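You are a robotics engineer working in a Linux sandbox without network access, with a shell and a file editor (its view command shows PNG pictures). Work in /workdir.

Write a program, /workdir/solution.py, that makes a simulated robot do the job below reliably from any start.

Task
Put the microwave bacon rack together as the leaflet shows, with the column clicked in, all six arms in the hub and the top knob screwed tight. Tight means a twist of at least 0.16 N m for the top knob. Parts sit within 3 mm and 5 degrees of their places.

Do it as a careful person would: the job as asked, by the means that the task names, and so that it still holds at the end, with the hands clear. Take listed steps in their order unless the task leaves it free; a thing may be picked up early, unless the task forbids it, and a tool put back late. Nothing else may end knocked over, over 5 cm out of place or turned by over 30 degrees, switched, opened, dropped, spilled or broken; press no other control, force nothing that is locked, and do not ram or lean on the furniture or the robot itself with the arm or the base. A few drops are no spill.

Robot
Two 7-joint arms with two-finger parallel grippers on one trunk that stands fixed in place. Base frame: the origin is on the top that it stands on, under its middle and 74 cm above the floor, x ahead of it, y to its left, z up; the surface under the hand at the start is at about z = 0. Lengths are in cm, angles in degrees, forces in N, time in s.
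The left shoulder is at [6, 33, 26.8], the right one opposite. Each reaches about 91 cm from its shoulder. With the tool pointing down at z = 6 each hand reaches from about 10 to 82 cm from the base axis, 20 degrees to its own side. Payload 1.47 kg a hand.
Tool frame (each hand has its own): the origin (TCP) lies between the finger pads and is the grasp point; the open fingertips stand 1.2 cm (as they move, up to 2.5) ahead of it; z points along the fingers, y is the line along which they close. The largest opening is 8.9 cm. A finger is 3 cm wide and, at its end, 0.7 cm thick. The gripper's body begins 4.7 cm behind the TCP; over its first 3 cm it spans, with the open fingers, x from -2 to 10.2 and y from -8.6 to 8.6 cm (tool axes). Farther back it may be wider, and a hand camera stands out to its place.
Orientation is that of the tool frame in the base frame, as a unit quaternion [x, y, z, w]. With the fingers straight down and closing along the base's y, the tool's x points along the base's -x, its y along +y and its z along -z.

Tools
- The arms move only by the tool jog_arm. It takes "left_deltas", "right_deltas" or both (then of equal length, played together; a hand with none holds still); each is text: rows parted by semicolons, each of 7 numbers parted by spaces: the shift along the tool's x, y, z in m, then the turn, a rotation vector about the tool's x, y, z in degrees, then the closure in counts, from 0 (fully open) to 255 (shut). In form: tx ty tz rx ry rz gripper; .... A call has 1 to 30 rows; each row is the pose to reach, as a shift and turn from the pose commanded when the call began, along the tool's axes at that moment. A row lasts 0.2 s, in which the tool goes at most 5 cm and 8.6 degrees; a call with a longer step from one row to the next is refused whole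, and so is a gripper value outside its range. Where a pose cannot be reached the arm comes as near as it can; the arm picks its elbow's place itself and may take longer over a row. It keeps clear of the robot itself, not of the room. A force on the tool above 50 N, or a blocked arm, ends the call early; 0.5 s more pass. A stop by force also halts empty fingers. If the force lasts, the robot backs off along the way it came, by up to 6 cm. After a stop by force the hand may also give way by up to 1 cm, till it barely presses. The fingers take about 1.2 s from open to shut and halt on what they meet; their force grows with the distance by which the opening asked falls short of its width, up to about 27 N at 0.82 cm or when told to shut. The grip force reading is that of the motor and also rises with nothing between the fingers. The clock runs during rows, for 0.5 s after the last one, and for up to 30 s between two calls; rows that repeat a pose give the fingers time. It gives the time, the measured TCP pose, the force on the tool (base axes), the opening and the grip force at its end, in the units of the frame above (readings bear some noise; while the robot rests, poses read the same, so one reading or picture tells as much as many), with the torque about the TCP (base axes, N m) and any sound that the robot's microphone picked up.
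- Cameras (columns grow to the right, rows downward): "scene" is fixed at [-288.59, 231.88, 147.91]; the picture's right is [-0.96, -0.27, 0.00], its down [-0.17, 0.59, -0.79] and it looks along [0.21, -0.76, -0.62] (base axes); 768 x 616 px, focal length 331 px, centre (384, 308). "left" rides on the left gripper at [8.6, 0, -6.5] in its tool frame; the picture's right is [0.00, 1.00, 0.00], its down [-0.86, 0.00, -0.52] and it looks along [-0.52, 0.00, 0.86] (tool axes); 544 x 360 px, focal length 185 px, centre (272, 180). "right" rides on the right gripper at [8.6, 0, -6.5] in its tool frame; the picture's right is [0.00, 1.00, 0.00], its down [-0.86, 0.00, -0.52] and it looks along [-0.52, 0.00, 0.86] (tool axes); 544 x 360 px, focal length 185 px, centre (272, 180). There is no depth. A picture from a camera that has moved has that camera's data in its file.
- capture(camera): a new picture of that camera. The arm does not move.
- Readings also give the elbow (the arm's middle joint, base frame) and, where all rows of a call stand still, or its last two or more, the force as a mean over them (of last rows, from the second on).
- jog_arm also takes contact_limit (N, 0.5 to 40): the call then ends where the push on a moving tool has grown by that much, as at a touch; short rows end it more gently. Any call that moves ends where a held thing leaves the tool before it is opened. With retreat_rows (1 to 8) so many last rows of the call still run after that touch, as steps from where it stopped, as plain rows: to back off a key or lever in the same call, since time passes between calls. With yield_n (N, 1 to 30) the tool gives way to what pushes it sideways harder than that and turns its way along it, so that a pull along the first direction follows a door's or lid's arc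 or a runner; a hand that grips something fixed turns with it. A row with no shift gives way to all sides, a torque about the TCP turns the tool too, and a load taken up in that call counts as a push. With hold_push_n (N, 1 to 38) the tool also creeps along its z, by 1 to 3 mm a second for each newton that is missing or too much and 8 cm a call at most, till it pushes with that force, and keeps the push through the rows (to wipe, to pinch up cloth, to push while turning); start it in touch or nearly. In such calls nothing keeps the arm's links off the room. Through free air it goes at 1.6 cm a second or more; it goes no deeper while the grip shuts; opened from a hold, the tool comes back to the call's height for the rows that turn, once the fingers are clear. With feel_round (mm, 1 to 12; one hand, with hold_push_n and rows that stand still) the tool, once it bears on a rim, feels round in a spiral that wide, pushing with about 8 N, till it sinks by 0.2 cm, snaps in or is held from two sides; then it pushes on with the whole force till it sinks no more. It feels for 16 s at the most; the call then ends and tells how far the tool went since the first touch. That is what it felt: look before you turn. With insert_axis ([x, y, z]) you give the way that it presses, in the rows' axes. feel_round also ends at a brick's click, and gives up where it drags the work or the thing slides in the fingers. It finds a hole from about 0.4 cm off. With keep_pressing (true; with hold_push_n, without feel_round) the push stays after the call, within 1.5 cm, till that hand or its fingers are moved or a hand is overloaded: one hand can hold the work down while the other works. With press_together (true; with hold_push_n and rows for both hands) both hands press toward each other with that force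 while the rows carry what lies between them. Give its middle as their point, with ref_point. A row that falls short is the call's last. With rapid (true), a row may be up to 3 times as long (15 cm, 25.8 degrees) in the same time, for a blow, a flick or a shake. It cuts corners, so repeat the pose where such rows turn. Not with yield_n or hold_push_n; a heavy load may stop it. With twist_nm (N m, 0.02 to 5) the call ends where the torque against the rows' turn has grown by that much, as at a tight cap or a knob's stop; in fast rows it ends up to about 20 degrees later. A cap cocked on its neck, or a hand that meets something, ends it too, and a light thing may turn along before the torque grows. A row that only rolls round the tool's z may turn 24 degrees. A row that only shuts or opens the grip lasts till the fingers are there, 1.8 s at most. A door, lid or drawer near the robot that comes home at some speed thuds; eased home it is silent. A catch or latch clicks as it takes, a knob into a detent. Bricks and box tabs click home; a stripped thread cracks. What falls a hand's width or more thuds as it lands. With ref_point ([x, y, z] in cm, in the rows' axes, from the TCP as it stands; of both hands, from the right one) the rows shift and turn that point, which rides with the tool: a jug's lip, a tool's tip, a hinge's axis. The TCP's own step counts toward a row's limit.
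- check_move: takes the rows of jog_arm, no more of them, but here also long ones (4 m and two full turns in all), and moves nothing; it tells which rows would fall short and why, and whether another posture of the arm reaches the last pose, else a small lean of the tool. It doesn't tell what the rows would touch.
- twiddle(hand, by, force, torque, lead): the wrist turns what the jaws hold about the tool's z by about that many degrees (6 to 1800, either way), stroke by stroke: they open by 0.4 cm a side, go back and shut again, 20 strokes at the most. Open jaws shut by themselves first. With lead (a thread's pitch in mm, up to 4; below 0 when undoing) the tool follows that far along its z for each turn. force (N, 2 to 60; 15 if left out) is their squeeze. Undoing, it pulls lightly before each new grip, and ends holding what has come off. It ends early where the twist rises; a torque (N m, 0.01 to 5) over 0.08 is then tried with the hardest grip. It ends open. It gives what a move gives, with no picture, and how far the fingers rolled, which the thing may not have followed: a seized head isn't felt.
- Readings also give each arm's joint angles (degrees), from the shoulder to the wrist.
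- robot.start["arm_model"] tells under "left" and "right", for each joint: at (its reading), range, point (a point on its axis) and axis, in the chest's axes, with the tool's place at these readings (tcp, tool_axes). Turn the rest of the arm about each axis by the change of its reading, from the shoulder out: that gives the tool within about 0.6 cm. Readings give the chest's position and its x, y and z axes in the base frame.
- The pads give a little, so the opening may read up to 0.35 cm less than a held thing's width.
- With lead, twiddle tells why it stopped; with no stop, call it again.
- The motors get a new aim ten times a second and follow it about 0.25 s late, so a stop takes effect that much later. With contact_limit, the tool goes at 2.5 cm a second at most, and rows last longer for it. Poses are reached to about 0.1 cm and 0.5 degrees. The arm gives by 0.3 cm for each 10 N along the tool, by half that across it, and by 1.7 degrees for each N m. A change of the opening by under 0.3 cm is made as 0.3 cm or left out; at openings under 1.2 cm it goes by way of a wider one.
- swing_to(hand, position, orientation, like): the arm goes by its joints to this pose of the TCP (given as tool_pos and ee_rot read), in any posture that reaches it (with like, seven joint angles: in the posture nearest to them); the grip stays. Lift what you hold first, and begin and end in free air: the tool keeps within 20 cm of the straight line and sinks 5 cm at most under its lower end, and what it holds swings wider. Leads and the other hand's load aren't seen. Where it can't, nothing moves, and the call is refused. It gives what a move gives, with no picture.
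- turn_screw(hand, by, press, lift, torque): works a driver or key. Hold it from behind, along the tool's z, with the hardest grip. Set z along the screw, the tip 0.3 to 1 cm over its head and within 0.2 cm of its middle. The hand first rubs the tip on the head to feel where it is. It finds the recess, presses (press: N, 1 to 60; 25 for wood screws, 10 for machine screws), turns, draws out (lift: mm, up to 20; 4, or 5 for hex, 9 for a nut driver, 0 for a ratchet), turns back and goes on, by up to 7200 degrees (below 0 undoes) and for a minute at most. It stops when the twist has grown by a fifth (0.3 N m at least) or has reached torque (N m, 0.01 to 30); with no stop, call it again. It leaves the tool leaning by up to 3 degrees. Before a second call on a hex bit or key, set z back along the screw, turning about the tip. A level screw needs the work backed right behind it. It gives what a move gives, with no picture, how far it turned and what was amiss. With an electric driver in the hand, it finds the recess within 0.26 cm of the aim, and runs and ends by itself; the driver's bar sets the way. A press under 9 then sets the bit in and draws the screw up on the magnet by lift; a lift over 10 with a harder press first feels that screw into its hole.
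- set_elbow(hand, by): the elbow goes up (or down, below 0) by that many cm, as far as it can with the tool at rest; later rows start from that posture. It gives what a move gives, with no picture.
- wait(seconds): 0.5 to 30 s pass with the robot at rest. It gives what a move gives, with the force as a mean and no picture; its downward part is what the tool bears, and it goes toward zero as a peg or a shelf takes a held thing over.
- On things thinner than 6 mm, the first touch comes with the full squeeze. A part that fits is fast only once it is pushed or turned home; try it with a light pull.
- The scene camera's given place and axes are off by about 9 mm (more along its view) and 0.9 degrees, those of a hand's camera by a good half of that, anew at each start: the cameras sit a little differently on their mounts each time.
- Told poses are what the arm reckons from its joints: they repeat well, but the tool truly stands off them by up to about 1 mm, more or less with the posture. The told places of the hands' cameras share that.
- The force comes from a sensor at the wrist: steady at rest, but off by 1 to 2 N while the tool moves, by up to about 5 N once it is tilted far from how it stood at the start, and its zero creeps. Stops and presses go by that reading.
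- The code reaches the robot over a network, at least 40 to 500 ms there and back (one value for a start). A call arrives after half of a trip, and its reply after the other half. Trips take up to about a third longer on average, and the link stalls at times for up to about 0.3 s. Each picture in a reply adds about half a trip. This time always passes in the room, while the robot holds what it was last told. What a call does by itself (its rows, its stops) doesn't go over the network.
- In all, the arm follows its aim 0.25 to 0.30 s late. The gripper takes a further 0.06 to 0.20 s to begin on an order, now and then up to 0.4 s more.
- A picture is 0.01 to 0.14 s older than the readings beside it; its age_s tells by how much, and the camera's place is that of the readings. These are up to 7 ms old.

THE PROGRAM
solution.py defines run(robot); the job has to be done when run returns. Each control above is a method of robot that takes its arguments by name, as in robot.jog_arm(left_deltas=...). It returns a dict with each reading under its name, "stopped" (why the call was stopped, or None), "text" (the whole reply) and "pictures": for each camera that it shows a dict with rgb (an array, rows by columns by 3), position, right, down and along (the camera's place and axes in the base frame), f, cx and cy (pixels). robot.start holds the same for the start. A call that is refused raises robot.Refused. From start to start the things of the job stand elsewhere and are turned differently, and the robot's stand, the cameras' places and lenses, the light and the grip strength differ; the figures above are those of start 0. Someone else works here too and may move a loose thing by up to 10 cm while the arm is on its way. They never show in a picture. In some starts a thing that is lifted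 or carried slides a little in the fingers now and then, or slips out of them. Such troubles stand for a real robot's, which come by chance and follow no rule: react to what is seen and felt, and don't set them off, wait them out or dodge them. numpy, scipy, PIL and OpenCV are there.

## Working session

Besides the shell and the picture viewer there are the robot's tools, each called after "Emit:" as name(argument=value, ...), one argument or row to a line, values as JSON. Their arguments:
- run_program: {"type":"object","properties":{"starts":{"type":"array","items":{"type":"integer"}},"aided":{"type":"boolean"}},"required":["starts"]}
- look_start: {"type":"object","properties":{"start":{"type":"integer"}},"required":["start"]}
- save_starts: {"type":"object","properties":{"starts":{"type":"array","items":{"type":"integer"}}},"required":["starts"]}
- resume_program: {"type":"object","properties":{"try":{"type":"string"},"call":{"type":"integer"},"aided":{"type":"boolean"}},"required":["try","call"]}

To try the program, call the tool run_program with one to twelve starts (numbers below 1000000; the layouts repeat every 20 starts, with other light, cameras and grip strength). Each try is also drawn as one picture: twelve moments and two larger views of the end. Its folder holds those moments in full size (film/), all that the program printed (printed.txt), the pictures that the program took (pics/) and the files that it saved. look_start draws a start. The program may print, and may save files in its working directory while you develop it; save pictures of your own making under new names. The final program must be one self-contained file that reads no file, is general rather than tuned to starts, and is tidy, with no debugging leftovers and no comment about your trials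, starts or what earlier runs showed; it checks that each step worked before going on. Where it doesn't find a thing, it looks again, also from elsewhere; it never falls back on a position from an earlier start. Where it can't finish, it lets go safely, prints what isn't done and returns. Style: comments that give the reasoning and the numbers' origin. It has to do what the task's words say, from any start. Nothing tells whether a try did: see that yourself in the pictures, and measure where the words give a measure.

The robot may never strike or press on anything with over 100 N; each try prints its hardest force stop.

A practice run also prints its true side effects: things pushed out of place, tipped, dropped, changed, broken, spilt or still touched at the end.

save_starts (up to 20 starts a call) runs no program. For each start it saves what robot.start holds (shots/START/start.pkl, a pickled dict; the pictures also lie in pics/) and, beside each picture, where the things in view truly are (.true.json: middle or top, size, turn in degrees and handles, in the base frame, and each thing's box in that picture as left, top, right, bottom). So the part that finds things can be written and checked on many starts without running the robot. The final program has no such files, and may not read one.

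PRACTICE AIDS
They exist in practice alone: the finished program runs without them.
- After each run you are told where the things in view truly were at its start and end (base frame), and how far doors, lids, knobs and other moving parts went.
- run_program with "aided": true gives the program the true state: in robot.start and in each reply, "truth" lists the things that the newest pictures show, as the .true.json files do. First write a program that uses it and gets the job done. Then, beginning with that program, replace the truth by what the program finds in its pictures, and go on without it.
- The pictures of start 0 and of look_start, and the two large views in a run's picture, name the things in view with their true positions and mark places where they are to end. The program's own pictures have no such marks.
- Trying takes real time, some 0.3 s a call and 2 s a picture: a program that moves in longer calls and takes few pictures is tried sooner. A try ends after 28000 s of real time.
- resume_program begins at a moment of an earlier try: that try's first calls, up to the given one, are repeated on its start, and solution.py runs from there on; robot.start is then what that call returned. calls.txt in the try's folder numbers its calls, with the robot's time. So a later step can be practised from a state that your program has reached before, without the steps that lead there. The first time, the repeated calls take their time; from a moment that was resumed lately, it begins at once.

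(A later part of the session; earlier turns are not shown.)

```bash
cd /workdir; ls runs/021_start0 | head -80 | tr '\n' ' '; cat runs/021_start0/log.txt | cut -c1-200; cat runs/021_start0/printed.txt | tail
```

```text
000_survey.pkl 001_survey.pkl 002_survey.pkl 003_circle.pkl 004_circle.pkl 005_circle.pkl 006_circle.pkl 007_circle.pkl 008_sight.pkl 009_sight.pkl 010_take.pkl 011_look_past.pkl 012_look_past.pkl 013_inspect.pkl 014_sight.pkl 015_sight.pkl 016_take.pkl 017_look_past.pkl 018_look_past.pkl 019_inspect.pkl 020_sight.pkl 021_sight.pkl 022_take.pkl 023_look_past.pkl 024_look_past.pkl 025_inspect.pkl 026_sight.pkl 027_sight.pkl 028_take.pkl 029_look_past.pkl 030_look_past.pkl 031_inspect.pkl 032_sight.pkl 033_sight.pkl 034_take.pkl 035_look_past.pkl 036_look_past.pkl 037_inspect.pkl 038_sight.pkl 039_sight.pkl 040_take.pkl 041_look_past.pkl 042_look_past.pkl 043_inspect.pkl 044_sight.pkl 045_sight.pkl 046_take.pkl 047_look_past.pkl 048_look_past.pkl 049_inspect.pkl 050_sight.pkl 051_sight.pkl 052_take.pkl 053_look_past.pkl 054_look_past.pkl 055_inspect.pkl 056_sight.pkl 057_sight.pkl 058_take.pkl 059_look_past.pkl 060_look_past.pkl 061_inspect.pkl 062_centre_hub.pkl 063_sight.pkl 064_sight.pkl 065_take.pkl 066_look_past.pkl 067_look_past.pkl 068_inspect.pkl 069_sight.pkl 070_sight.pkl 071_take.pkl 072_look_past.pkl 073_look_past.pkl 074_inspect.pkl 075_sight_knob.pkl 076_sight_knob.pkl calls.txt film film.png pic 0
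pic 1
pic 2
find (() dish)  -> (<32.18 23.63 0.00 y0.5 t0.0>) 
pic 3
pic 4
pic 5
pic 6
pic 7
calibrate (() <32.18 23.63 0.00 y0.5 t0.0>)  -> (<-0.03 -0.20 0.04 y-0.4 t0.8> <32.87 23.51 0.00 y22.1 t0.0> 0.91) 
find (() grate 1)  -> (<34.80 57.16 0.45 y1.8 t0.0>) 
find (() column 1)  -> (<40.20 42.51 0.45 y24.4 t0.0>) 
find (() hub 1)  -> (<29.69 42.93 0.45 y-27.9 t0.0>) 
find (() arm 6)  -> (<36.23 -18.96 0.45 y-89.6 t0.0> <40.24 -19.25 0.45 y-89.5 t0.0> <44.23 -18.95 0.45 y-89.3 t0.0> <28.26 -19.04 0.45 y-89.6 t0.0> <24.23 -19.11 0.45 y-89.9 t0.0> <32.24 -18.95 0.45 
find (() shield 1)  -> (<34.11 -4.71 0.45 y0.0 t0.0>) 
find (() knob 1)  -> (<22.36 49.43 0.45 y0.0 t0.0>) 
>fit (grate)
  pic 8
  measure <34.86 57.03 0.45 y1.8 t0.0> moved 0.14 0.1 fit 0.85
  pic 9
  measure <34.87 57.05 0.45 y2.0 t0.0> moved 0.02 0.2 fit 0.79
  pic 10
  measure <34.83 57.10 0.45 y1.9 t0.0> moved 0.07 -0.2 fit 0.64
 take (grate <34.80 57.16 0.45 y1.8 t0.0>)  -> None <34.86 57.08 3.85 y-140.4 t0.0> F[ 0.3 -0.2  0.6] T0.03 w4.63 
  pic 11
  in_hand (grate <-0.01 -0.03 3.40 y-142.2 t0.0>)  -> <0.01 -0.03 3.36 y-142.3 t0.1> 
  measure <32.88 23.50 0.00 y22.1 t0.0> moved 0.02 -0.0 fit 0.67
  pic 12
  in_hand (grate <-0.01 -0.03 3.40 y-142.2 t0.0>)  -> <0.02 -0.03 3.34 y-142.2 t0.1> 
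  measure <32.93 23.51 0.00 y22.1 t0.0> moved 0.05 -0.0 fit 0.57
 line_up (grate 0)  -> <32.90 23.49 4.14 y149.9 t0.1> <32.88 23.48 6.76 y149.9 t0.5> F[-0.1 -0.1 -0.6] T0.01 w4.63 
 lower (<32.90 23.49 4.14 y149.9 t0.1>)  -> 0.04 <32.98 23.50 4.18 y149.9 t0.3> F[ 0.   0.1 -0.6] T0.01 w4.63 STOP
  pic 13
  measure <32.89 23.51 0.00 y22.1 t0.0> moved 0.03 0.0 fit 0.85
 inspect (grate 0)  -> (<32.97 23.53 0.87 y22.1 t0.0> 0.07) twist 0.0
>fit (column)
  pic 14
  measure <40.22 42.51 0.45 y34.4 t0.0> moved 0.02 10.0 fit 0.82
  pic 15
  measure <40.25 42.51 0.45 y28.5 t0.0> moved 0.03 -5.9 fit 0.86
  square_up (<40.25 42.51 0.45 y28.5 t0.0>)  -> <40.25 42.51 0.45 y28.5 t0.0> <40.25 42.49 16.27 y178.9 t0.0> F[ 0.  -0.1  0.1] T0.00 w1.39 
  pic 16
  measure <40.34 42.53 0.45 y28.9 t0.0> moved 0.09 -0.0 fit 0.74
 take (column <40.20 42.51 0.45 y24.4 t0.0>)  -> None <40.25 42.49 16.27 y178.9 t0.0> F[ 0.  -0.1  0.1] T0.00 w1.39 
  pic 17
  in_hand (column <0.09 -0.04 15.82 y150.0 t0.0>)  -> <0.20 -0.06 15.83 y150.0 t0.5> 
  measure <32.89 23.46 0.00 y22.1 t0.0> moved 0.05 0.0 fit 0.96
  pic 18
  in_hand (column <0.09 -0.04 15.82 y150.0 t0.0>)  -> <0.21 -0.05 15.82 y150.0 t0.4> 
  measure <32.88 23.50 0.00 y22.1 t0.0> moved 0.04 0.0 fit 0.98
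 line_up (column 0)  -> <32.79 23.49 16.70 y172.1 t0.4> <32.78 23.51 19.28 y172.0 t0.4> F[ 0.1  0.  -0.6] T0.01 w1.39 
 lower (<32.79 23.49 16.70 y172.1 t0.4>)  -> 0.12 <32.90 23.45 16.82 y172.0 t0.4> F[-0.2  0.2  0.5] T0.00 w1.39 STOP
   TEXT heard: snap
 press (24 8)  -> None <33.10 23.36 16.69 y172.0 t0.2> F[-7.7  0.9 24.5] T0.03 w1.39 
  pic 19
  measure <32.88 23.54 0.00 y22.1 t0.0> moved 0.04 0.0 fit 0.92
 inspect (column 0)  -> (<32.99 23.51 1.07 y22.1 t0.0> 0.19) twist 0.0
>fit (hub)
  pic 20
  measure <29.68 42.91 0.45 y-27.9 t0.0> moved 0.02 -0.0 fit 0.82
  pic 21
  measure <29.72 42.93 0.45 y-28.2 t0.0> moved 0.04 -0.2 fit 0.82
  pic 22
  measure <29.72 42.93 0.45 y-27.5 t0.0> moved 0.00 0.7 fit 0.75
 take (hub <29.69 42.93 0.45 y-27.9 t0.0>)  -> None <29.71 42.91 5.14 y-156.9 t0.1> F[0.2 0.  0.2] T0.00 w2.69 
  pic 23
  in_hand (hub <0.02 -0.01 4.69 y-129.4 t0.1>)  -> <-0.02 -0.02 4.73 y-129.0 t0.1> 
  measure <32.86 23.46 0.00 y22.1 t0.0> moved 0.08 0.0 fit 0.82
  pic 24
  in_hand (hub <0.02 -0.01 4.69 y-129.4 t0.1>)  -> <-0.01 -0.02 4.73 y-129.2 t0.1> 
  measure <32.84 23.52 0.00 y22.1 t0.0> moved 0.07 0.0 fit 0.82
 line_up (hub 0)  -> <32.84 23.49 18.78 y132.8 t0.1> <32.81 23.50 25.89 y132.7 t0.3> F[ 0.1  0.  -0.4] T0.01 w2.69 
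 lower (<32.84 23.49 18.78 y132.8 t0.1>)  -> -0.02 <32.82 23.46 18.76 y132.7 t0.3> F[-0.1  0.1  0.3] T0.00 w2.69 STOP
  pic 25
  measure <32.81 23.50 0.00 y22.1 t0.0> moved 0.03 0.0 fit 0.89
 inspect (hub 0)  -> (<32.80 23.50 14.10 y21.8 t0.0> 0.05) twist 0.0
>fit (arm 0)
  pic 26
  measure <36.20 -19.03 0.45 y-89.3 t0.0> moved 0.07 0.3 fit 0.96
  pic 27
  measure <36.18 -19.05 0.45 y-89.6 t0.0> moved 0.03 -0.2 fit 0.96
  pic 28
  measure <36.14 -19.20 0.45 y-89.4 t0.0> moved 0.16 -0.0 fit 0.80
 take (arm <36.23 -18.96 0.45 y-89.6 t0.0>)  -> None <36.15 -17.71 4.76 y-89.4 t0.1> F[0.  0.1 0.2] T0.01 w1.01 
  pic 29
  in_hand (arm <-1.50 -0.02 4.31 y-0.0 t0.1>)  -> <-1.30 -0.02 4.59 y-0.0 t4.4> 
  measure <32.86 23.44 0.00 y22.0 t0.0> moved 0.08 -0.0 fit 0.74
  pic 30
  in_hand (arm <-1.50 -0.02 4.31 y-0.0 t0.1>)  -> <-1.28 -0.02 4.58 y-0.0 t4.7> 
  measure <32.89 23.44 0.00 y21.9 t0.0> moved 0.04 -0.2 fit 0.71
 line_up (arm 0)  -> <35.89 24.66 18.89 y21.6 t4.7> <35.89 24.68 20.91 y21.5 t4.3> F[ 0.2  0.1 -0.1] T0.02 w1.01 
 lower (<35.89 24.66 18.89 y21.6 t4.7>)  -> 0.05 <35.91 24.68 18.94 y21.5 t4.5> F[0.8 0.4 1.2] T0.01 w1.01 STOP
  pic 31
  measure <32.89 23.44 0.00 y22.3 t0.0> moved 0.01 0.3 fit 0.69
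 inspect (arm 0)  -> (<37.36 25.28 13.80 y21.9 t3.0> -0.46) twist -0.2
>fit (arm 3)
  pic 32
  measure <40.21 -18.97 0.45 y-89.5 t0.0> moved 0.28 -0.0 fit 0.95
  pic 33
  measure <40.20 -19.04 0.45 y-89.4 t0.0> moved 0.07 0.1 fit 0.96
  pic 34
  measure <40.20 -19.13 0.45 y-89.2 t0.0> moved 0.09 0.0 fit 0.72
 take (arm <40.24 -19.25 0.45 y-89.5 t0.0>)  -> None <40.20 -17.68 4.83 y-89.2 t0.0> F[0.  0.3 0.2] T0.01 w1.01 
  pic 35
  in_hand (arm <-1.45 -0.02 4.38 y0.0 t0.0>)  -> <-1.36 -0.02 4.49 y-0.0 t2.0> 
  measure <32.77 23.46 0.00 y22.4 t0.0> moved 0.11 0.4 fit 0.84
  pic 36
  in_hand (arm <-1.45 -0.02 4.38 y0.0 t0.0>)  -> <-1.34 -0.02 4.48 y-0.0 t2.5> 
  measure <32.83 23.50 0.00 y22.0 t0.0> moved 0.07 -0.1 fit 0.86
 line_up (arm 3)  -> <29.73 22.22 18.85 y-157.8 t2.5> <29.74 22.24 20.84 y-157.6 t2.6> F[-0.1  0.  -0.1] T0.03 w1.01 
 lower (<29.73 22.22 18.85 y-157.8 t2.5>)  -> -0.01 <29.74 22.20 18.84 y-157.6 t2.6> F[-0.4  0.1  1.1] T0.02 w1.01 STOP
  pic 37
  measure <32.87 23.52 0.00 y22.7 t0.0> moved 0.04 0.6 fit 0.85
 inspect (arm 3)  -> (<28.33 21.65 14.24 y-157.2 t3.0> -0.02) twist 0.7
>fit (arm 1)
  pic 38
  measure <44.25 -18.95 0.45 y-89.3 t0.0> moved 0.02 -0.1 fit 0.98
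  pic 39
  measure <44.24 -19.06 0.45 y-89.2 t0.0> moved 0.11 0.2 fit 0.94
  pic 40
  measure <44.21 -19.09 0.45 y-89.2 t0.0> moved 0.04 -0.0 fit 0.74
 take (arm <44.23 -18.95 0.45 y-89.3 t0.0>)  -> None <44.23 -17.69 4.82 y-89.2 t0.6> F[-0.1  0.2  0.2] T0.02 w1.01 
  pic 41
  in_hand (arm <-1.42 0.00 4.36 y-0.0 t0.6>)  -> <-1.43 0.00 4.36 y-0.0 t0.8> 
  measure <32.93 23.54 0.00 y21.7 t0.0> moved 0.07 -0.3 fit 0.72
  pic 42
  in_hand (arm <-1.42 0.00 4.36 y-0.0 t0.6>)  -> <-1.43 0.00 4.32 y-0.0 t0.8> 
  measure <32.96 23.55 0.00 y21.9 t0.0> moved 0.03 -0.2 fit 0.62
 line_up (arm 1)  -> <33.39 27.01 18.76 y82.3 t0.8> <33.38 27.02 20.76 y82.5 t0.6> F[-0.1  0.3  0.3] T0.03 w1.01 
 lower (<33.39 27.01 18.76 y82.3 t0.8>)  -> -0.03 <33.43 27.05 18.73 y82.5 t0.6> F[-0.6  0.5  0.7] T0.01 w1.01 STOP
  pic 43
  measure <32.89 23.53 0.00 y20.9 t0.0> moved 0.07 -1.1 fit 0.71
 inspect (arm 1)  -> (<33.63 28.30 13.79 y81.1 t3.0> -0.47) twist -0.9
>fit (arm 4)
  pic 44
  measure <28.24 -19.11 0.45 y-89.0 t0.0> moved 0.07 0.6 fit 0.93
  pic 45
  measure <28.23 -19.18 0.45 y-89.3 t0.0> moved 0.07 -0.3 fit 0.94
  pic 46
  measure <28.15 -19.27 0.45 y-89.5 t0.0> moved 0.12 -0.0 fit 0.82
 take (arm <28.26 -19.04 0.45 y-89.6 t0.0>)  -> None <28.16 -17.81 4.88 y-89.5 t0.2> F[-0.1  0.2  0.3] T0.03 w1.01 
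  pic 47
  in_hand (arm <-1.44 -0.02 4.43 y0.0 t0.2>)  -> <-1.44 -0.02 4.41 y0.0 t0.2> 
  measure <32.86 23.45 0.00 y22.2 t0.0> moved 0.09 0.2 fit 0.83
  pic 48
  in_hand (arm <-1.44 -0.02 4.43 y0.0 t0.2>)  -> <-1.46 -0.02 4.41 y0.0 t0.1> 
  measure <32.84 23.45 0.00 y22.1 t0.0> moved 0.02 0.0 fit 0.77
 line_up (arm 4)  -> <32.35 20.06 18.84 y-98.7 t0.1> <32.37 20.11 20.83 y-98.3 t0.4> F[0.  0.3 0.2] T0.03 w1.01 
 lower (<32.35 20.06 18.84 y-98.7 t0.1>)  -> -0.03 <32.42 20.01 18.81 y-98.3 t0.4> F[0.1 0.1 1.1] T0.03 w1.01 STOP
  pic 49
  measure <32.86 23.50 0.00 y22.4 t0.0> moved 0.06 0.3 fit 0.82
 inspect (arm 4)  -> (<32.21 18.70 13.94 y-98.3 t3.0> -0.32) twist -0.4
>fit (arm 2)
  pic 50
  measure <24.16 -19.12 0.45 y-89.3 t0.0> moved 0.07 0.6 fit 1.00
  pic 51
  measure <24.17 -19.19 0.45 y-89.5 t0.0> moved 0.07 -0.1 fit 0.96
  pic 52
  measure <24.15 -19.29 0.45 y-89.4 t0.0> moved 0.09 -0.0 fit 0.77
 take (arm <24.23 -19.11 0.45 y-89.9 t0.0>)  -> None <24.16 -17.80 4.85 y-89.4 t0.2> F[-0.1  0.3  0.5] T0.04 w1.01 
  pic 53
  in_hand (arm <-1.47 -0.03 4.40 y0.0 t0.2>)  -> <-1.47 -0.03 4.40 y0.0 t0.2> 
  measure <32.84 23.56 0.00 y22.2 t0.0> moved 0.06 0.2 fit 0.75
  pic 54
  in_hand (arm <-1.47 -0.03 4.40 y0.0 t0.2>)  -> <-1.45 -0.03 4.40 y0.0 t0.7> 
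  measure <32.87 23.56 0.00 y22.2 t0.0> moved 0.03 0.1 fit 0.68
 line_up (arm 2)  -> <30.19 25.62 18.81 y141.9 t0.7> <30.21 25.63 20.79 y142.2 t0.9> F[0.  0.2 0.3] T0.04 w1.01 
 lower (<30.19 25.62 18.81 y141.9 t0.7>)  -> 0.03 <30.24 25.65 18.84 y142.2 t0.9> F[-0.4  0.2  0.8] T0.03 w1.01 STOP
  pic 55
  measure <32.88 23.56 0.00 y21.9 t0.0> moved 0.01 -0.2 fit 0.73
 inspect (arm 2)  -> (<29.11 26.54 13.81 y141.8 t3.0> -0.45) twist -0.3
>fit (arm 5)
  pic 56
  measure <32.27 -19.08 0.45 y-89.4 t0.0> moved 0.13 0.4 fit 0.93
  pic 57
  measure <32.22 -19.12 0.45 y-89.2 t0.0> moved 0.06 0.3 fit 0.97
  pic 58
  measure <32.18 -19.25 0.45 y-89.4 t0.0> moved 0.13 -0.0 fit 0.75
 take (arm <32.24 -18.95 0.45 y-89.8 t0.0>)  -> None <32.19 -17.75 4.93 y-89.4 t0.0> F[-0.1  0.4  0.7] T0.03 w1.01 
  pic 59
  in_hand (arm <-1.50 -0.02 4.48 y0.0 t0.0>)  -> <-1.49 -0.02 4.47 y0.0 t0.2> 
  measure <32.90 23.46 0.00 y22.0 t0.0> moved 0.10 -0.1 fit 0.78
  pic 60
  in_hand (arm <-1.50 -0.02 4.48 y0.0 t0.0>)  -> <-1.49 -0.02 4.47 y0.0 t0.2> 
  measure <32.94 23.46 0.00 y22.0 t0.0> moved 0.03 -0.0 fit 0.69
 line_up (arm 5)  -> <35.60 21.38 18.89 y-38.3 t0.3> <35.66 21.43 20.88 y-38.3 t0.1> F[0.1 0.4 0.4] T0.02 w1.01 
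 lower (<35.60 21.38 18.89 y-38.3 t0.3>)  -> -0.05 <35.73 21.32 18.84 y-38.3 t0.1> F[-0.2  0.5  1.5] T0.02 w1.01 STOP
  pic 61
  measure <32.88 23.49 0.00 y23.7 t0.0> moved 0.06 1.6 fit 0.73
 inspect (arm 5)  -> (<36.79 20.56 14.23 y-36.7 t3.0> -0.03) twist 1.2
>centre_hub ()
 pic 62
 measure <32.81 23.58 0.00 y22.2 t0.0> moved 0.12 0.1 fit 0.74
 measure <32.93 23.53 0.87 y22.1 t0.0> moved 0.09 -0.0 fit 0.81
>fit (shield)
  pic 63
  measure <34.07 -4.72 0.45 y0.0 t0.0> moved 0.05 0.0 fit 0.89
  pic 64
  measure <34.10 -4.78 0.45 y0.0 t0.0> moved 0.07 0.0 fit 0.96
  pic 65
  measure <34.13 -4.78 0.45 y0.0 t0.0> moved 0.03 0.0 fit 0.99
 take (shield <34.11 -4.71 0.45 y0.0 t0.0>)  -> None <34.10 -4.77 5.92 y126.5 t0.2> F[-0.7  1.   3.3] T0.01 w3.89 
  pic 66
  in_hand (shield <0.02 -0.04 5.47 y126.5 t0.2>)  -> <0.03 -0.04 5.46 y126.5 t0.3> 
  measure <32.81 23.56 0.00 y22.0 t0.0> moved 0.02 -0.0 fit 0.60
  pic 67
  in_hand (shield <0.02 -0.04 5.47 y126.5 t0.2>)  -> <0.03 -0.04 5.46 y126.5 t0.3> 
  measure <32.81 23.59 0.00 y22.0 t0.0> moved 0.03 0.0 fit 0.58
 line_up (shield 0)  -> <32.78 23.58 20.96 y160.7 t0.3> <32.83 23.57 24.65 y160.5 t0.3> F[ 0.2  0.3 -0.5] T0.01 w3.89 
 lower (<32.78 23.58 20.96 y160.7 t0.3>)  -> 0.08 <32.85 23.56 21.04 y160.5 t0.3> F[0.1 0.2 0.7] T0.02 w3.89 STOP
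  pic 68
  measure <32.86 23.48 0.00 y22.0 t0.0> moved 0.13 0.0 fit 0.74
 inspect (shield 0)  -> (<32.83 23.57 15.54 y22.0 t0.0> 0.04) twist 1.4
>fit (knob)
  pic 69
  measure <22.28 49.46 0.45 y0.0 t0.0> moved 0.08 0.0 fit 0.81
  pic 70
  measure <22.38 49.53 0.45 y0.0 t0.0> moved 0.13 0.0 fit 0.48
  pic 71
  measure <22.38 49.53 0.45 y0.0 t0.0> moved 0.00 0.0 fit 0.54
 take (knob <22.36 49.43 0.45 y0.0 t0.0>)  -> None <22.46 49.57 4.05 y-134.7 t0.7> F[0.1 0.2 0.5] T0.01 w3.19 
  pic 72
  in_hand (knob <-0.04 -0.02 3.60 y-134.7 t0.7>)  -> <-0.05 -0.01 3.64 y-134.7 t0.6> 
  measure <32.79 23.59 0.00 y22.0 t0.0> moved 0.13 0.0 fit 0.84
  pic 73
  in_hand (knob <-0.04 -0.02 3.60 y-134.7 t0.7>)  -> <-0.05 -0.01 3.64 y-134.7 t0.7> 
  measure <32.82 23.57 0.00 y22.0 t0.0> moved 0.03 0.0 fit 0.92
 line_up (knob 0)  -> <32.90 23.53 24.04 y160.6 t0.7> <32.89 23.55 24.65 y160.5 t0.4> F[0.2 0.3 0.4] T0.02 w3.19 
 lower (<32.90 23.53 24.04 y160.6 t0.7>)  -> 0.01 <32.95 23.45 24.05 y160.5 t0.4> F[0.6 0.1 0.8] T0.02 w3.19 STOP
  pic 74
  measure <32.81 23.54 0.00 y22.0 t0.0> moved 0.03 0.0 fit 0.80
 inspect (knob 0)  -> (<32.87 23.51 20.40 y22.0 t0.0> -0.00) twist 1.4
>tighten ()
  pic 75
  measure <32.82 23.56 0.00 y22.0 t0.0> moved 0.02 0.0 fit 0.92
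 sight_knob ()  -> <32.85 23.51 20.31 y22.0 t0.0> twist 1.4
 stroke (23.91 1 23)  -> False <32.83 23.54 23.76 y10.4 t0.2> F[0.2 0.3 0.5] T0.01 w4.99 
 stroke (23.81 1 23)  -> False <32.79 23.51 23.64 y10.8 t0.4> F[0.2 0.1 0.6] T0.03 w5.04 
 stroke (23.71 1 23)  -> False <32.76 23.60 23.58 y10.6 t0.3> F[0.2 0.3 0.7] T0.02 w4.99 
 stroke (23.60 1 23)  -> False <32.75 23.63 23.51 y10.6 t0.4> F[0.2 0.2 0.4] T0.01 w4.99 
 stroke (23.50 1 12)  -> False <32.87 23.54 23.32 y10.6 t0.2> F[0.1 0.2 0.4] T0.01 w5.04 
 stroke (23.39 1 12)  -> False <32.79 23.55 23.14 y10.6 t0.5> F[0.1 0.1 0.4] T0.01 w4.99 
 stroke (23.30 1 12)  -> False <32.82 23.52 23.10 y10.6 t0.3> F[-0.1  0.1  0.5] T0.01 w4.99 
 stroke (23.30 1 12)  -> True <33.03 23.60 23.21 y-136.2 t0.0> F[0.1 0.  0.5] T0.01 w5.04 
  pic 76
  measure <32.87 23.56 0.00 y22.0 t0.0> moved 0.05 0.0 fit 0.91
 sight_knob ()  -> <32.90 23.53 19.54 y22.0 t0.0> twist 1.4
>withdraw ()
The rack is together and the knob is tight.
```

Emit:
run_program(
  starts=[21,22,23,24,25,26,27,28],
  aided=true,
)

```text
start 21: the program ran to its end; ended at 720 s after 483 calls; force stops 0; side effects: none; picture: runs/022_start21/film.png
truly, at the start (base frame, cm): drip dish middle [33.2, 19.9, 1.5], turned -81.0 degrees; round grate middle [31.1, 53.7, 1.7], turned -90.0 degrees; rack hub middle [25.5, 39.7, 2.2], turned -90.0 degrees; rack arm middle [36.7, -18.5, 2.1], turned -81.0 degrees; rack arm middle [32.8, -19.2, 2.1], turned -81.0 degrees; rack arm middle [28.8, -19.8, 2.1], turned -81.0 degrees; rack arm middle [24.9, -20.4, 2.1], turned -81.0 degrees; splatter shield middle [24.5, -6.0, 2.5], turned -81.0 degrees; rack column middle [36.0, 39.0, 10.4], turned -90.0 degrees; bacon rack leaflet middle [56.4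, 31.5, 13.3], turned -90.0 degrees; second bacon rack tray middle [25.3, -10.6, 1.0], turned -81.0 degrees
truly, at the end (base frame, cm): drip dish middle [33.3, 19.8, 1.5], turned -81.0 degrees; round grate middle [33.2, 19.9, 2.0], turned -142.0 degrees; rack hub middle [33.3, 19.8, 15.8], turned -141.0 degrees; rack arm middle [37.9, 18.0, 16.0], turned -21.0 degrees; rack arm middle [34.1, 15.0, 16.0], turned -81.0 degrees; rack arm middle [32.6, 24.7, 16.0], turned 99.0 degrees; rack arm middle [28.7, 21.6, 16.0], turned 159.0 degrees; rack arm middle [37.2, 22.9, 16.0], turned 39.0 degrees; rack arm middle [29.5, 16.8, 16.0], turned -141.0 degrees; splatter shield middle [33.3, 19.8, 17.6], turned -42.0 degrees; rack column middle [33.3, 19.8, 10.8], turned -141.0 degrees; top knob middle [33.3, 19.8, 21.1], turned 167.0 degrees; bacon rack leaflet middle [56.4, 31.5, 13.3], turned -90.0 degrees; first bacon rack tray middle [27.5, 48.5, 1.3], turned -90.0 degrees; second bacon rack tray middle [25.3, -10.6, 1.0], turned -81.0 degrees
The rack is together and the knob is tight.

start 22: the program ran to its end; ended at 738 s after 457 calls; force stops 0; side effects: none; picture: runs/022_start22/film.png
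truly, at the start (base frame, cm): drip dish middle [36.5, 19.9, 1.5], turned 0.0 degrees; round grate middle [36.1, 53.7, 1.7], turned -90.0 degrees; rack hub middle [30.5, 39.7, 2.2], turned -90.0 degrees; rack arm middle [42.9, -18.7, 2.1], turned -94.0 degrees; rack arm middle [38.9, -18.5, 2.1], turned -94.0 degrees; rack arm middle [35.0, -18.2, 2.1], turned -94.0 degrees; rack arm middle [31.0, -18.0, 2.1], turned -94.0 degrees; rack arm middle [27.0, -17.7, 2.1], turned -94.0 degrees; rack arm middle [23.0, -17.5, 2.1], turned -94.0 degrees; splatter shield middle [33.9, -3.8, 2.5], turned -94.0 degrees; rack column middle [41.0, 39.0, 10.4], turned -90.0 degrees; bacon rack leaflet middle [60.8, 20.7, 13.3], turned -89.0 degrees; second bacon rack tray middle [33.6, -8.4, 1.0], turned -94.0 degrees; first bacon rack tray middle [32.5, 48.5, 1.3], turned -90.0 degrees
truly, at the end (base frame, cm): drip dish middle [36.5, 19.8, 1.5], turned -1.0 degrees; round grate middle [36.4, 19.9, 2.0], turned -150.0 degrees; rack hub middle [36.6, 19.8, 15.8], turned -121.0 degrees; rack arm middle [39.0, 15.6, 16.0], turned -61.0 degrees; rack arm middle [41.5, 19.8, 16.0], turned -1.0 degrees; rack arm middle [39.1, 24.1, 16.0], turned 59.0 degrees; rack arm middle [34.1, 24.1, 16.0], turned 119.0 degrees; rack arm middle [34.0, 15.6, 16.0], turned -121.0 degrees; rack arm middle [31.6, 19.9, 16.0], turned 179.0 degrees; splatter shield middle [36.5, 19.9, 17.6], turned -64.0 degrees; rack column middle [36.5, 19.8, 10.8], turned -119.0 degrees; top knob middle [36.5, 19.8, 21.1], turned 179.0 degrees; bacon rack leaflet middle [60.8, 20.7, 13.3], turned -89.0 degrees; first bacon rack tray middle [32.4, 48.5, 1.3], turned -90.0 degrees; second bacon rack tray middle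 [33.6, -8.4, 1.0], turned -94.0 degrees
The rack is together and the knob is tight.

start 23: the program ran to its end; ended at 809 s after 544 calls; force stops 0; side effects: none; picture: runs/022_start23/film.png
truly, at the start (base frame, cm): drip dish middle [31.5, 20.4, 1.5], turned -82.0 degrees; round grate middle [30.5, 53.4, 1.6], turned -91.0 degrees; rack hub middle [24.7, 39.5, 2.2], turned -91.0 degrees; rack arm middle [38.2, -17.7, 2.1], turned -82.0 degrees; rack arm middle [34.2, -18.3, 2.1], turned -82.0 degrees; rack arm middle [30.3, -18.9, 2.1], turned -82.0 degrees; splatter shield middle [26.2, -5.0, 2.5], turned -82.0 degrees; rack column middle [35.2, 38.7, 10.4], turned -91.0 degrees; bacon rack leaflet middle [54.9, 23.5, 13.3], turned -87.0 degrees; second bacon rack tray middle [26.9, -9.6, 1.0], turned -82.0 degrees; first bacon rack tray middle [26.8, 48.3, 1.3], turned -91.0 degrees
truly, at the end (base frame, cm): drip dish middle [31.5, 20.4, 1.5], turned -82.0 degrees; round grate middle [31.7, 20.4, 2.0], turned -143.0 degrees; rack hub middle [31.6, 20.4, 15.8], turned -143.0 degrees; rack arm middle [36.1, 18.5, 16.0], turned -23.0 degrees; rack arm middle [32.2, 15.6, 16.0], turned -83.0 degrees; rack arm middle [27.6, 17.5, 16.0], turned -143.0 degrees; rack arm middle [27.0, 22.4, 16.0], turned 157.0 degrees; rack arm middle [30.9, 25.3, 16.0], turned 97.0 degrees; rack arm middle [35.5, 23.4, 16.0], turned 37.0 degrees; splatter shield middle [31.5, 20.5, 17.6], turned -46.0 degrees; rack column middle [31.5, 20.4, 10.8], turned -142.0 degrees; top knob middle [31.5, 20.4, 21.1], turned 170.0 degrees; bacon rack leaflet middle [54.9, 23.5, 13.3], turned -87.0 degrees; first bacon rack tray middle [26.8, 48.2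, 1.3], turned -91.0 degrees; second bacon rack tray middle [26.9, -9.6, 1.0], turned -82.0 degrees
The rack is together and the knob is tight.

start 24: the program ran to its end; ended at 734 s after 441 calls; force stops 0; side effects: none; picture: runs/022_start24/film.png
truly, at the start (base frame, cm): drip dish middle [26.5, 24.6, 1.5], turned 104.0 degrees; round grate middle [36.1, 58.7, 1.7], turned -90.0 degrees; rack hub middle [30.5, 44.7, 2.2], turned -90.0 degrees; rack arm middle [43.1, -16.8, 2.1], turned -85.0 degrees; rack arm middle [39.1, -17.2, 2.1], turned -85.0 degrees; rack arm middle [35.1, -17.5, 2.1], turned -85.0 degrees; rack arm middle [31.1, -17.8, 2.1], turned -85.0 degrees; splatter shield middle [32.0, -3.4, 2.5], turned -85.0 degrees; rack column middle [41.0, 44.0, 10.4], turned -90.0 degrees; bacon rack leaflet middle [60.9, 36.5, 13.3], turned -92.0 degrees; second bacon rack tray middle [32.3, -8.0, 1.0], turned -85.0 degrees; first bacon rack tray middle [32.5, 53.5, 1.3], turned -90.0 degrees
truly, at the end (base frame, cm): drip dish middle [26.6, 24.5, 1.5], turned 103.0 degrees; round grate middle [26.7, 24.5, 2.0], turned -166.0 degrees; rack hub middle [26.6, 24.6, 15.8], turned -136.0 degrees; rack arm middle [31.3, 23.1, 16.0], turned -16.0 degrees; rack arm middle [27.8, 19.8, 16.0], turned -76.0 degrees; rack arm middle [21.9, 25.9, 16.0], turned 164.0 degrees; rack arm middle [23.1, 21.1, 16.0], turned -136.0 degrees; rack arm middle [30.2, 28.0, 16.0], turned 44.0 degrees; rack arm middle [25.4, 29.3, 16.0], turned 104.0 degrees; splatter shield middle [26.6, 24.6, 17.6], turned -54.0 degrees; rack column middle [26.6, 24.5, 10.8], turned -136.0 degrees; top knob middle [26.6, 24.5, 21.1], turned 174.0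 degrees; first bacon rack tray middle [32.4, 53.5, 1.3], turned -90.0 degrees; bacon rack leaflet middle [60.9, 36.5, 13.3], turned -92.0 degrees; second bacon rack tray middle [32.3, -8.0, 1.0], turned -85.0 degrees
The rack is together and the knob is tight.

start 25: the program ran to its end; ended at 305 s after 212 calls; force stops 0; side effects: none; picture: runs/022_start25/film.png
truly, at the start (base frame, cm): drip dish middle [23.9, 24.8, 1.5], turned -76.0 degrees; round grate middle [26.1, 58.7, 1.7], turned -90.0 degrees; rack hub middle [20.5, 44.7, 2.2], turned -90.0 degrees; rack arm middle [33.6, -13.2, 2.1], turned -85.0 degrees; rack arm middle [29.6, -13.6, 2.1], turned -85.0 degrees; rack arm middle [25.6, -14.0, 2.1], turned -85.0 degrees; rack arm middle [21.6, -14.4, 2.1], turned -85.0 degrees; splatter shield middle [22.3, 0.1, 2.5], turned -85.0 degrees; rack column middle [31.0, 44.0, 10.4], turned -90.0 degrees; bacon rack leaflet middle [50.3, 24.9, 13.3], turned -91.0 degrees; second bacon rack tray middle [22.7, -4.5, 1.0], turned -85.0 degrees; first bacon rack tray middle [22.5, 53.5, 1.3], turned -90.0 degrees
truly, at the end (base frame, cm): drip dish middle [23.9, 24.8, 1.5], turned -76.0 degrees; round grate middle [24.1, 24.7, 2.0], turned -166.0 degrees; rack arm middle [29.6, -13.6, 2.1], turned -85.0 degrees; rack arm middle [21.7, -14.4, 2.1], turned -85.0 degrees; rack arm middle [13.7, -15.1, 2.1], turned -85.0 degrees; splatter shield middle [22.3, 0.1, 2.5], turned -85.0 degrees; rack column middle [23.9, 24.8, 10.8], turned -135.0 degrees; second bacon rack tray middle [22.7, -4.5, 1.0], turned -85.0 degrees
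Stopped: it found no way there; nothing moved. Not done: arm 4, arm 5, arm 6, centring the hub, the shield, the knob, tightening the knob.

start 26: the program ran to its end; ended at 644 s after 445 calls; force stops 0; side effects: none; picture: runs/022_start26/film.png
truly, at the start (base frame, cm): drip dish middle [36.6, 22.8, 1.5], turned 170.0 degrees; round grate middle [36.6, 55.2, 1.6], turned -91.0 degrees; rack hub middle [30.8, 41.3, 2.1], turned -91.0 degrees; rack arm middle [40.6, -16.1, 2.1], turned -82.0 degrees; rack arm middle [36.7, -16.7, 2.1], turned -82.0 degrees; rack arm middle [32.7, -17.2, 2.1], turned -82.0 degrees; rack arm middle [28.7, -17.8, 2.1], turned -82.0 degrees; rack arm middle [24.8, -18.4, 2.1], turned -82.0 degrees; rack arm middle [20.8, -19.0, 2.1], turned -82.0 degrees; splatter shield middle [28.6, -3.4, 2.5], turned -82.0 degrees; rack column middle [41.3, 40.5, 10.4], turned -91.0 degrees; top knob middle [23.7, 48.3, 1.8], turned -91.0 degrees; second bacon rack tray middle [29.3, -7.9, 1.0], turned -82.0 degrees; bacon rack leaflet middle [60.9, 30.3, 13.3], turned -91.0 degrees
truly, at the end (base frame, cm): drip dish middle [36.6, 22.8, 1.5], turned 169.0 degrees; round grate middle [36.6, 22.8, 2.0], turned -131.0 degrees; rack hub middle [36.6, 22.8, 15.8], turned -132.0 degrees; rack arm middle [38.2, 18.2, 16.0], turned -72.0 degrees; rack arm middle [41.5, 21.8, 16.0], turned -12.0 degrees; rack arm middle [31.8, 23.9, 16.0], turned 168.0 degrees; rack arm middle [35.1, 27.5, 16.0], turned 108.0 degrees; rack arm middle [39.9, 26.5, 16.0], turned 48.0 degrees; rack arm middle [33.3, 19.2, 16.0], turned -132.0 degrees; splatter shield middle [36.6, 22.9, 17.6], turned -42.0 degrees; rack column middle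 [36.6, 22.8, 10.8], turned -131.0 degrees; top knob middle [36.6, 22.8, 21.1], turned -176.0 degrees; bacon rack leaflet middle [60.9, 30.3, 13.3], turned -91.0 degrees; first bacon rack tray middle [32.9, 50.1, 1.3], turned -91.0 degrees; second bacon rack tray middle [29.3, -7.9, 1.0], turned -82.0 degrees
The rack is together and the knob is tight.

start 27: the program ran to its end; ended at 758 s after 443 calls; force stops 0; side effects: none; picture: runs/022_start27/film.png
truly, at the start (base frame, cm): drip dish middle [36.2, 22.7, 1.5], turned -176.0 degrees; round grate middle [34.6, 56.1, 1.6], turned -83.0 degrees; rack hub middle [30.7, 41.6, 2.1], turned -83.0 degrees; rack arm middle [40.2, -18.0, 2.1], turned -103.0 degrees; rack arm middle [36.3, -17.2, 2.1], turned -103.0 degrees; rack arm middle [32.4, -16.3, 2.1], turned -103.0 degrees; rack arm middle [28.5, -15.4, 2.1], turned -103.0 degrees; rack arm middle [24.6, -14.5, 2.1], turned -103.0 degrees; splatter shield middle [33.7, -1.9, 2.5], turned -103.0 degrees; rack column middle [41.2, 42.1, 10.4], turned -83.0 degrees; bacon rack leaflet middle [59.9, 24.9, 13.3], turned -90.0 degrees; second bacon rack tray middle [32.6, -6.4, 1.0], turned -103.0 degrees; first bacon rack tray middle [31.6, 50.5, 1.3], turned -83.0 degrees
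truly, at the end (base frame, cm): drip dish middle [36.3, 22.7, 1.5], turned -176.0 degrees; round grate middle [36.1, 22.7, 2.0], turned -148.0 degrees; rack hub middle [36.3, 22.7, 15.8], turned -119.0 degrees; rack arm middle [33.7, 26.9, 16.0], turned 121.0 degrees; rack arm middle [41.2, 22.8, 16.0], turned 1.0 degrees; rack arm middle [31.3, 22.6, 16.0], turned -179.0 degrees; rack arm middle [33.9, 18.4, 16.0], turned -119.0 degrees; rack arm middle [38.8, 18.5, 16.0], turned -59.0 degrees; rack arm middle [38.6, 27.1, 16.0], turned 61.0 degrees; splatter shield middle [36.3, 22.7, 17.6], turned -70.0 degrees; rack column middle [36.3, 22.7, 10.8], turned -117.0 degrees; top knob middle [36.3, 22.7, 21.1], turned -170.0 degrees; bacon rack leaflet middle [59.9, 24.9, 13.3], turned -90.0 degrees; first bacon rack tray middle [31.6, 50.5, 1.3], turned -83.0 degrees; second bacon rack tray middle [32.6, -6.4, 1.0], turned -103.0 degrees
The rack is together and the knob is tight.

start 28: the program ran to its end; ended at 857 s after 431 calls; force stops 0; side effects: none; picture: runs/022_start28/film.png
truly, at the start (base frame, cm): drip dish middle [30.0, 22.7, 1.5], turned -90.0 degrees; round grate middle [31.1, 53.7, 1.7], turned -90.0 degrees; rack hub middle [25.5, 39.7, 2.2], turned -90.0 degrees; rack arm middle [38.7, -20.4, 2.1], turned -83.0 degrees; rack arm middle [34.7, -20.9, 2.1], turned -83.0 degrees; rack arm middle [30.7, -21.4, 2.1], turned -83.0 degrees; rack arm middle [26.8, -22.0, 2.1], turned -83.0 degrees; rack arm middle [22.8, -22.5, 2.1], turned -83.0 degrees; rack arm middle [18.8, -23.0, 2.1], turned -83.0 degrees; splatter shield middle [26.9, -7.5, 2.5], turned -83.0 degrees; rack column middle [36.0, 39.0, 10.4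], turned -90.0 degrees; top knob middle [18.3, 46.5, 1.8], turned -90.0 degrees; bacon rack leaflet middle [56.0, 23.1, 13.3], turned -92.0 degrees; second bacon rack tray middle [27.5, -12.1, 1.0], turned -83.0 degrees
truly, at the end (base frame, cm): drip dish middle [30.0, 22.7, 1.5], turned -90.0 degrees; round grate middle [30.0, 22.7, 2.0], turned -150.0 degrees; rack hub middle [30.0, 22.7, 15.8], turned -150.0 degrees; rack arm middle [34.3, 20.2, 16.0], turned -30.0 degrees; rack arm middle [34.3, 25.1, 16.0], turned 30.0 degrees; rack arm middle [25.8, 25.1, 16.0], turned 150.0 degrees; rack arm middle [30.0, 27.6, 16.0], turned 90.0 degrees; rack arm middle [25.8, 20.2, 16.0], turned -150.0 degrees; rack arm middle [30.0, 17.7, 16.0], turned -90.0 degrees; splatter shield middle [30.0, 22.7, 17.6], turned -46.0 degrees; rack column middle [30.0, 22.7, 10.8], turned -90.0 degrees; top knob middle [30.0, 22.7, 21.1], turned 175.0 degrees; bacon rack leaflet middle [56.0, 23.1, 13.3], turned -92.0 degrees; first bacon rack tray middle [27.4, 48.5, 1.3], turned -90.0 degrees
The rack is together and the knob is tight.
```

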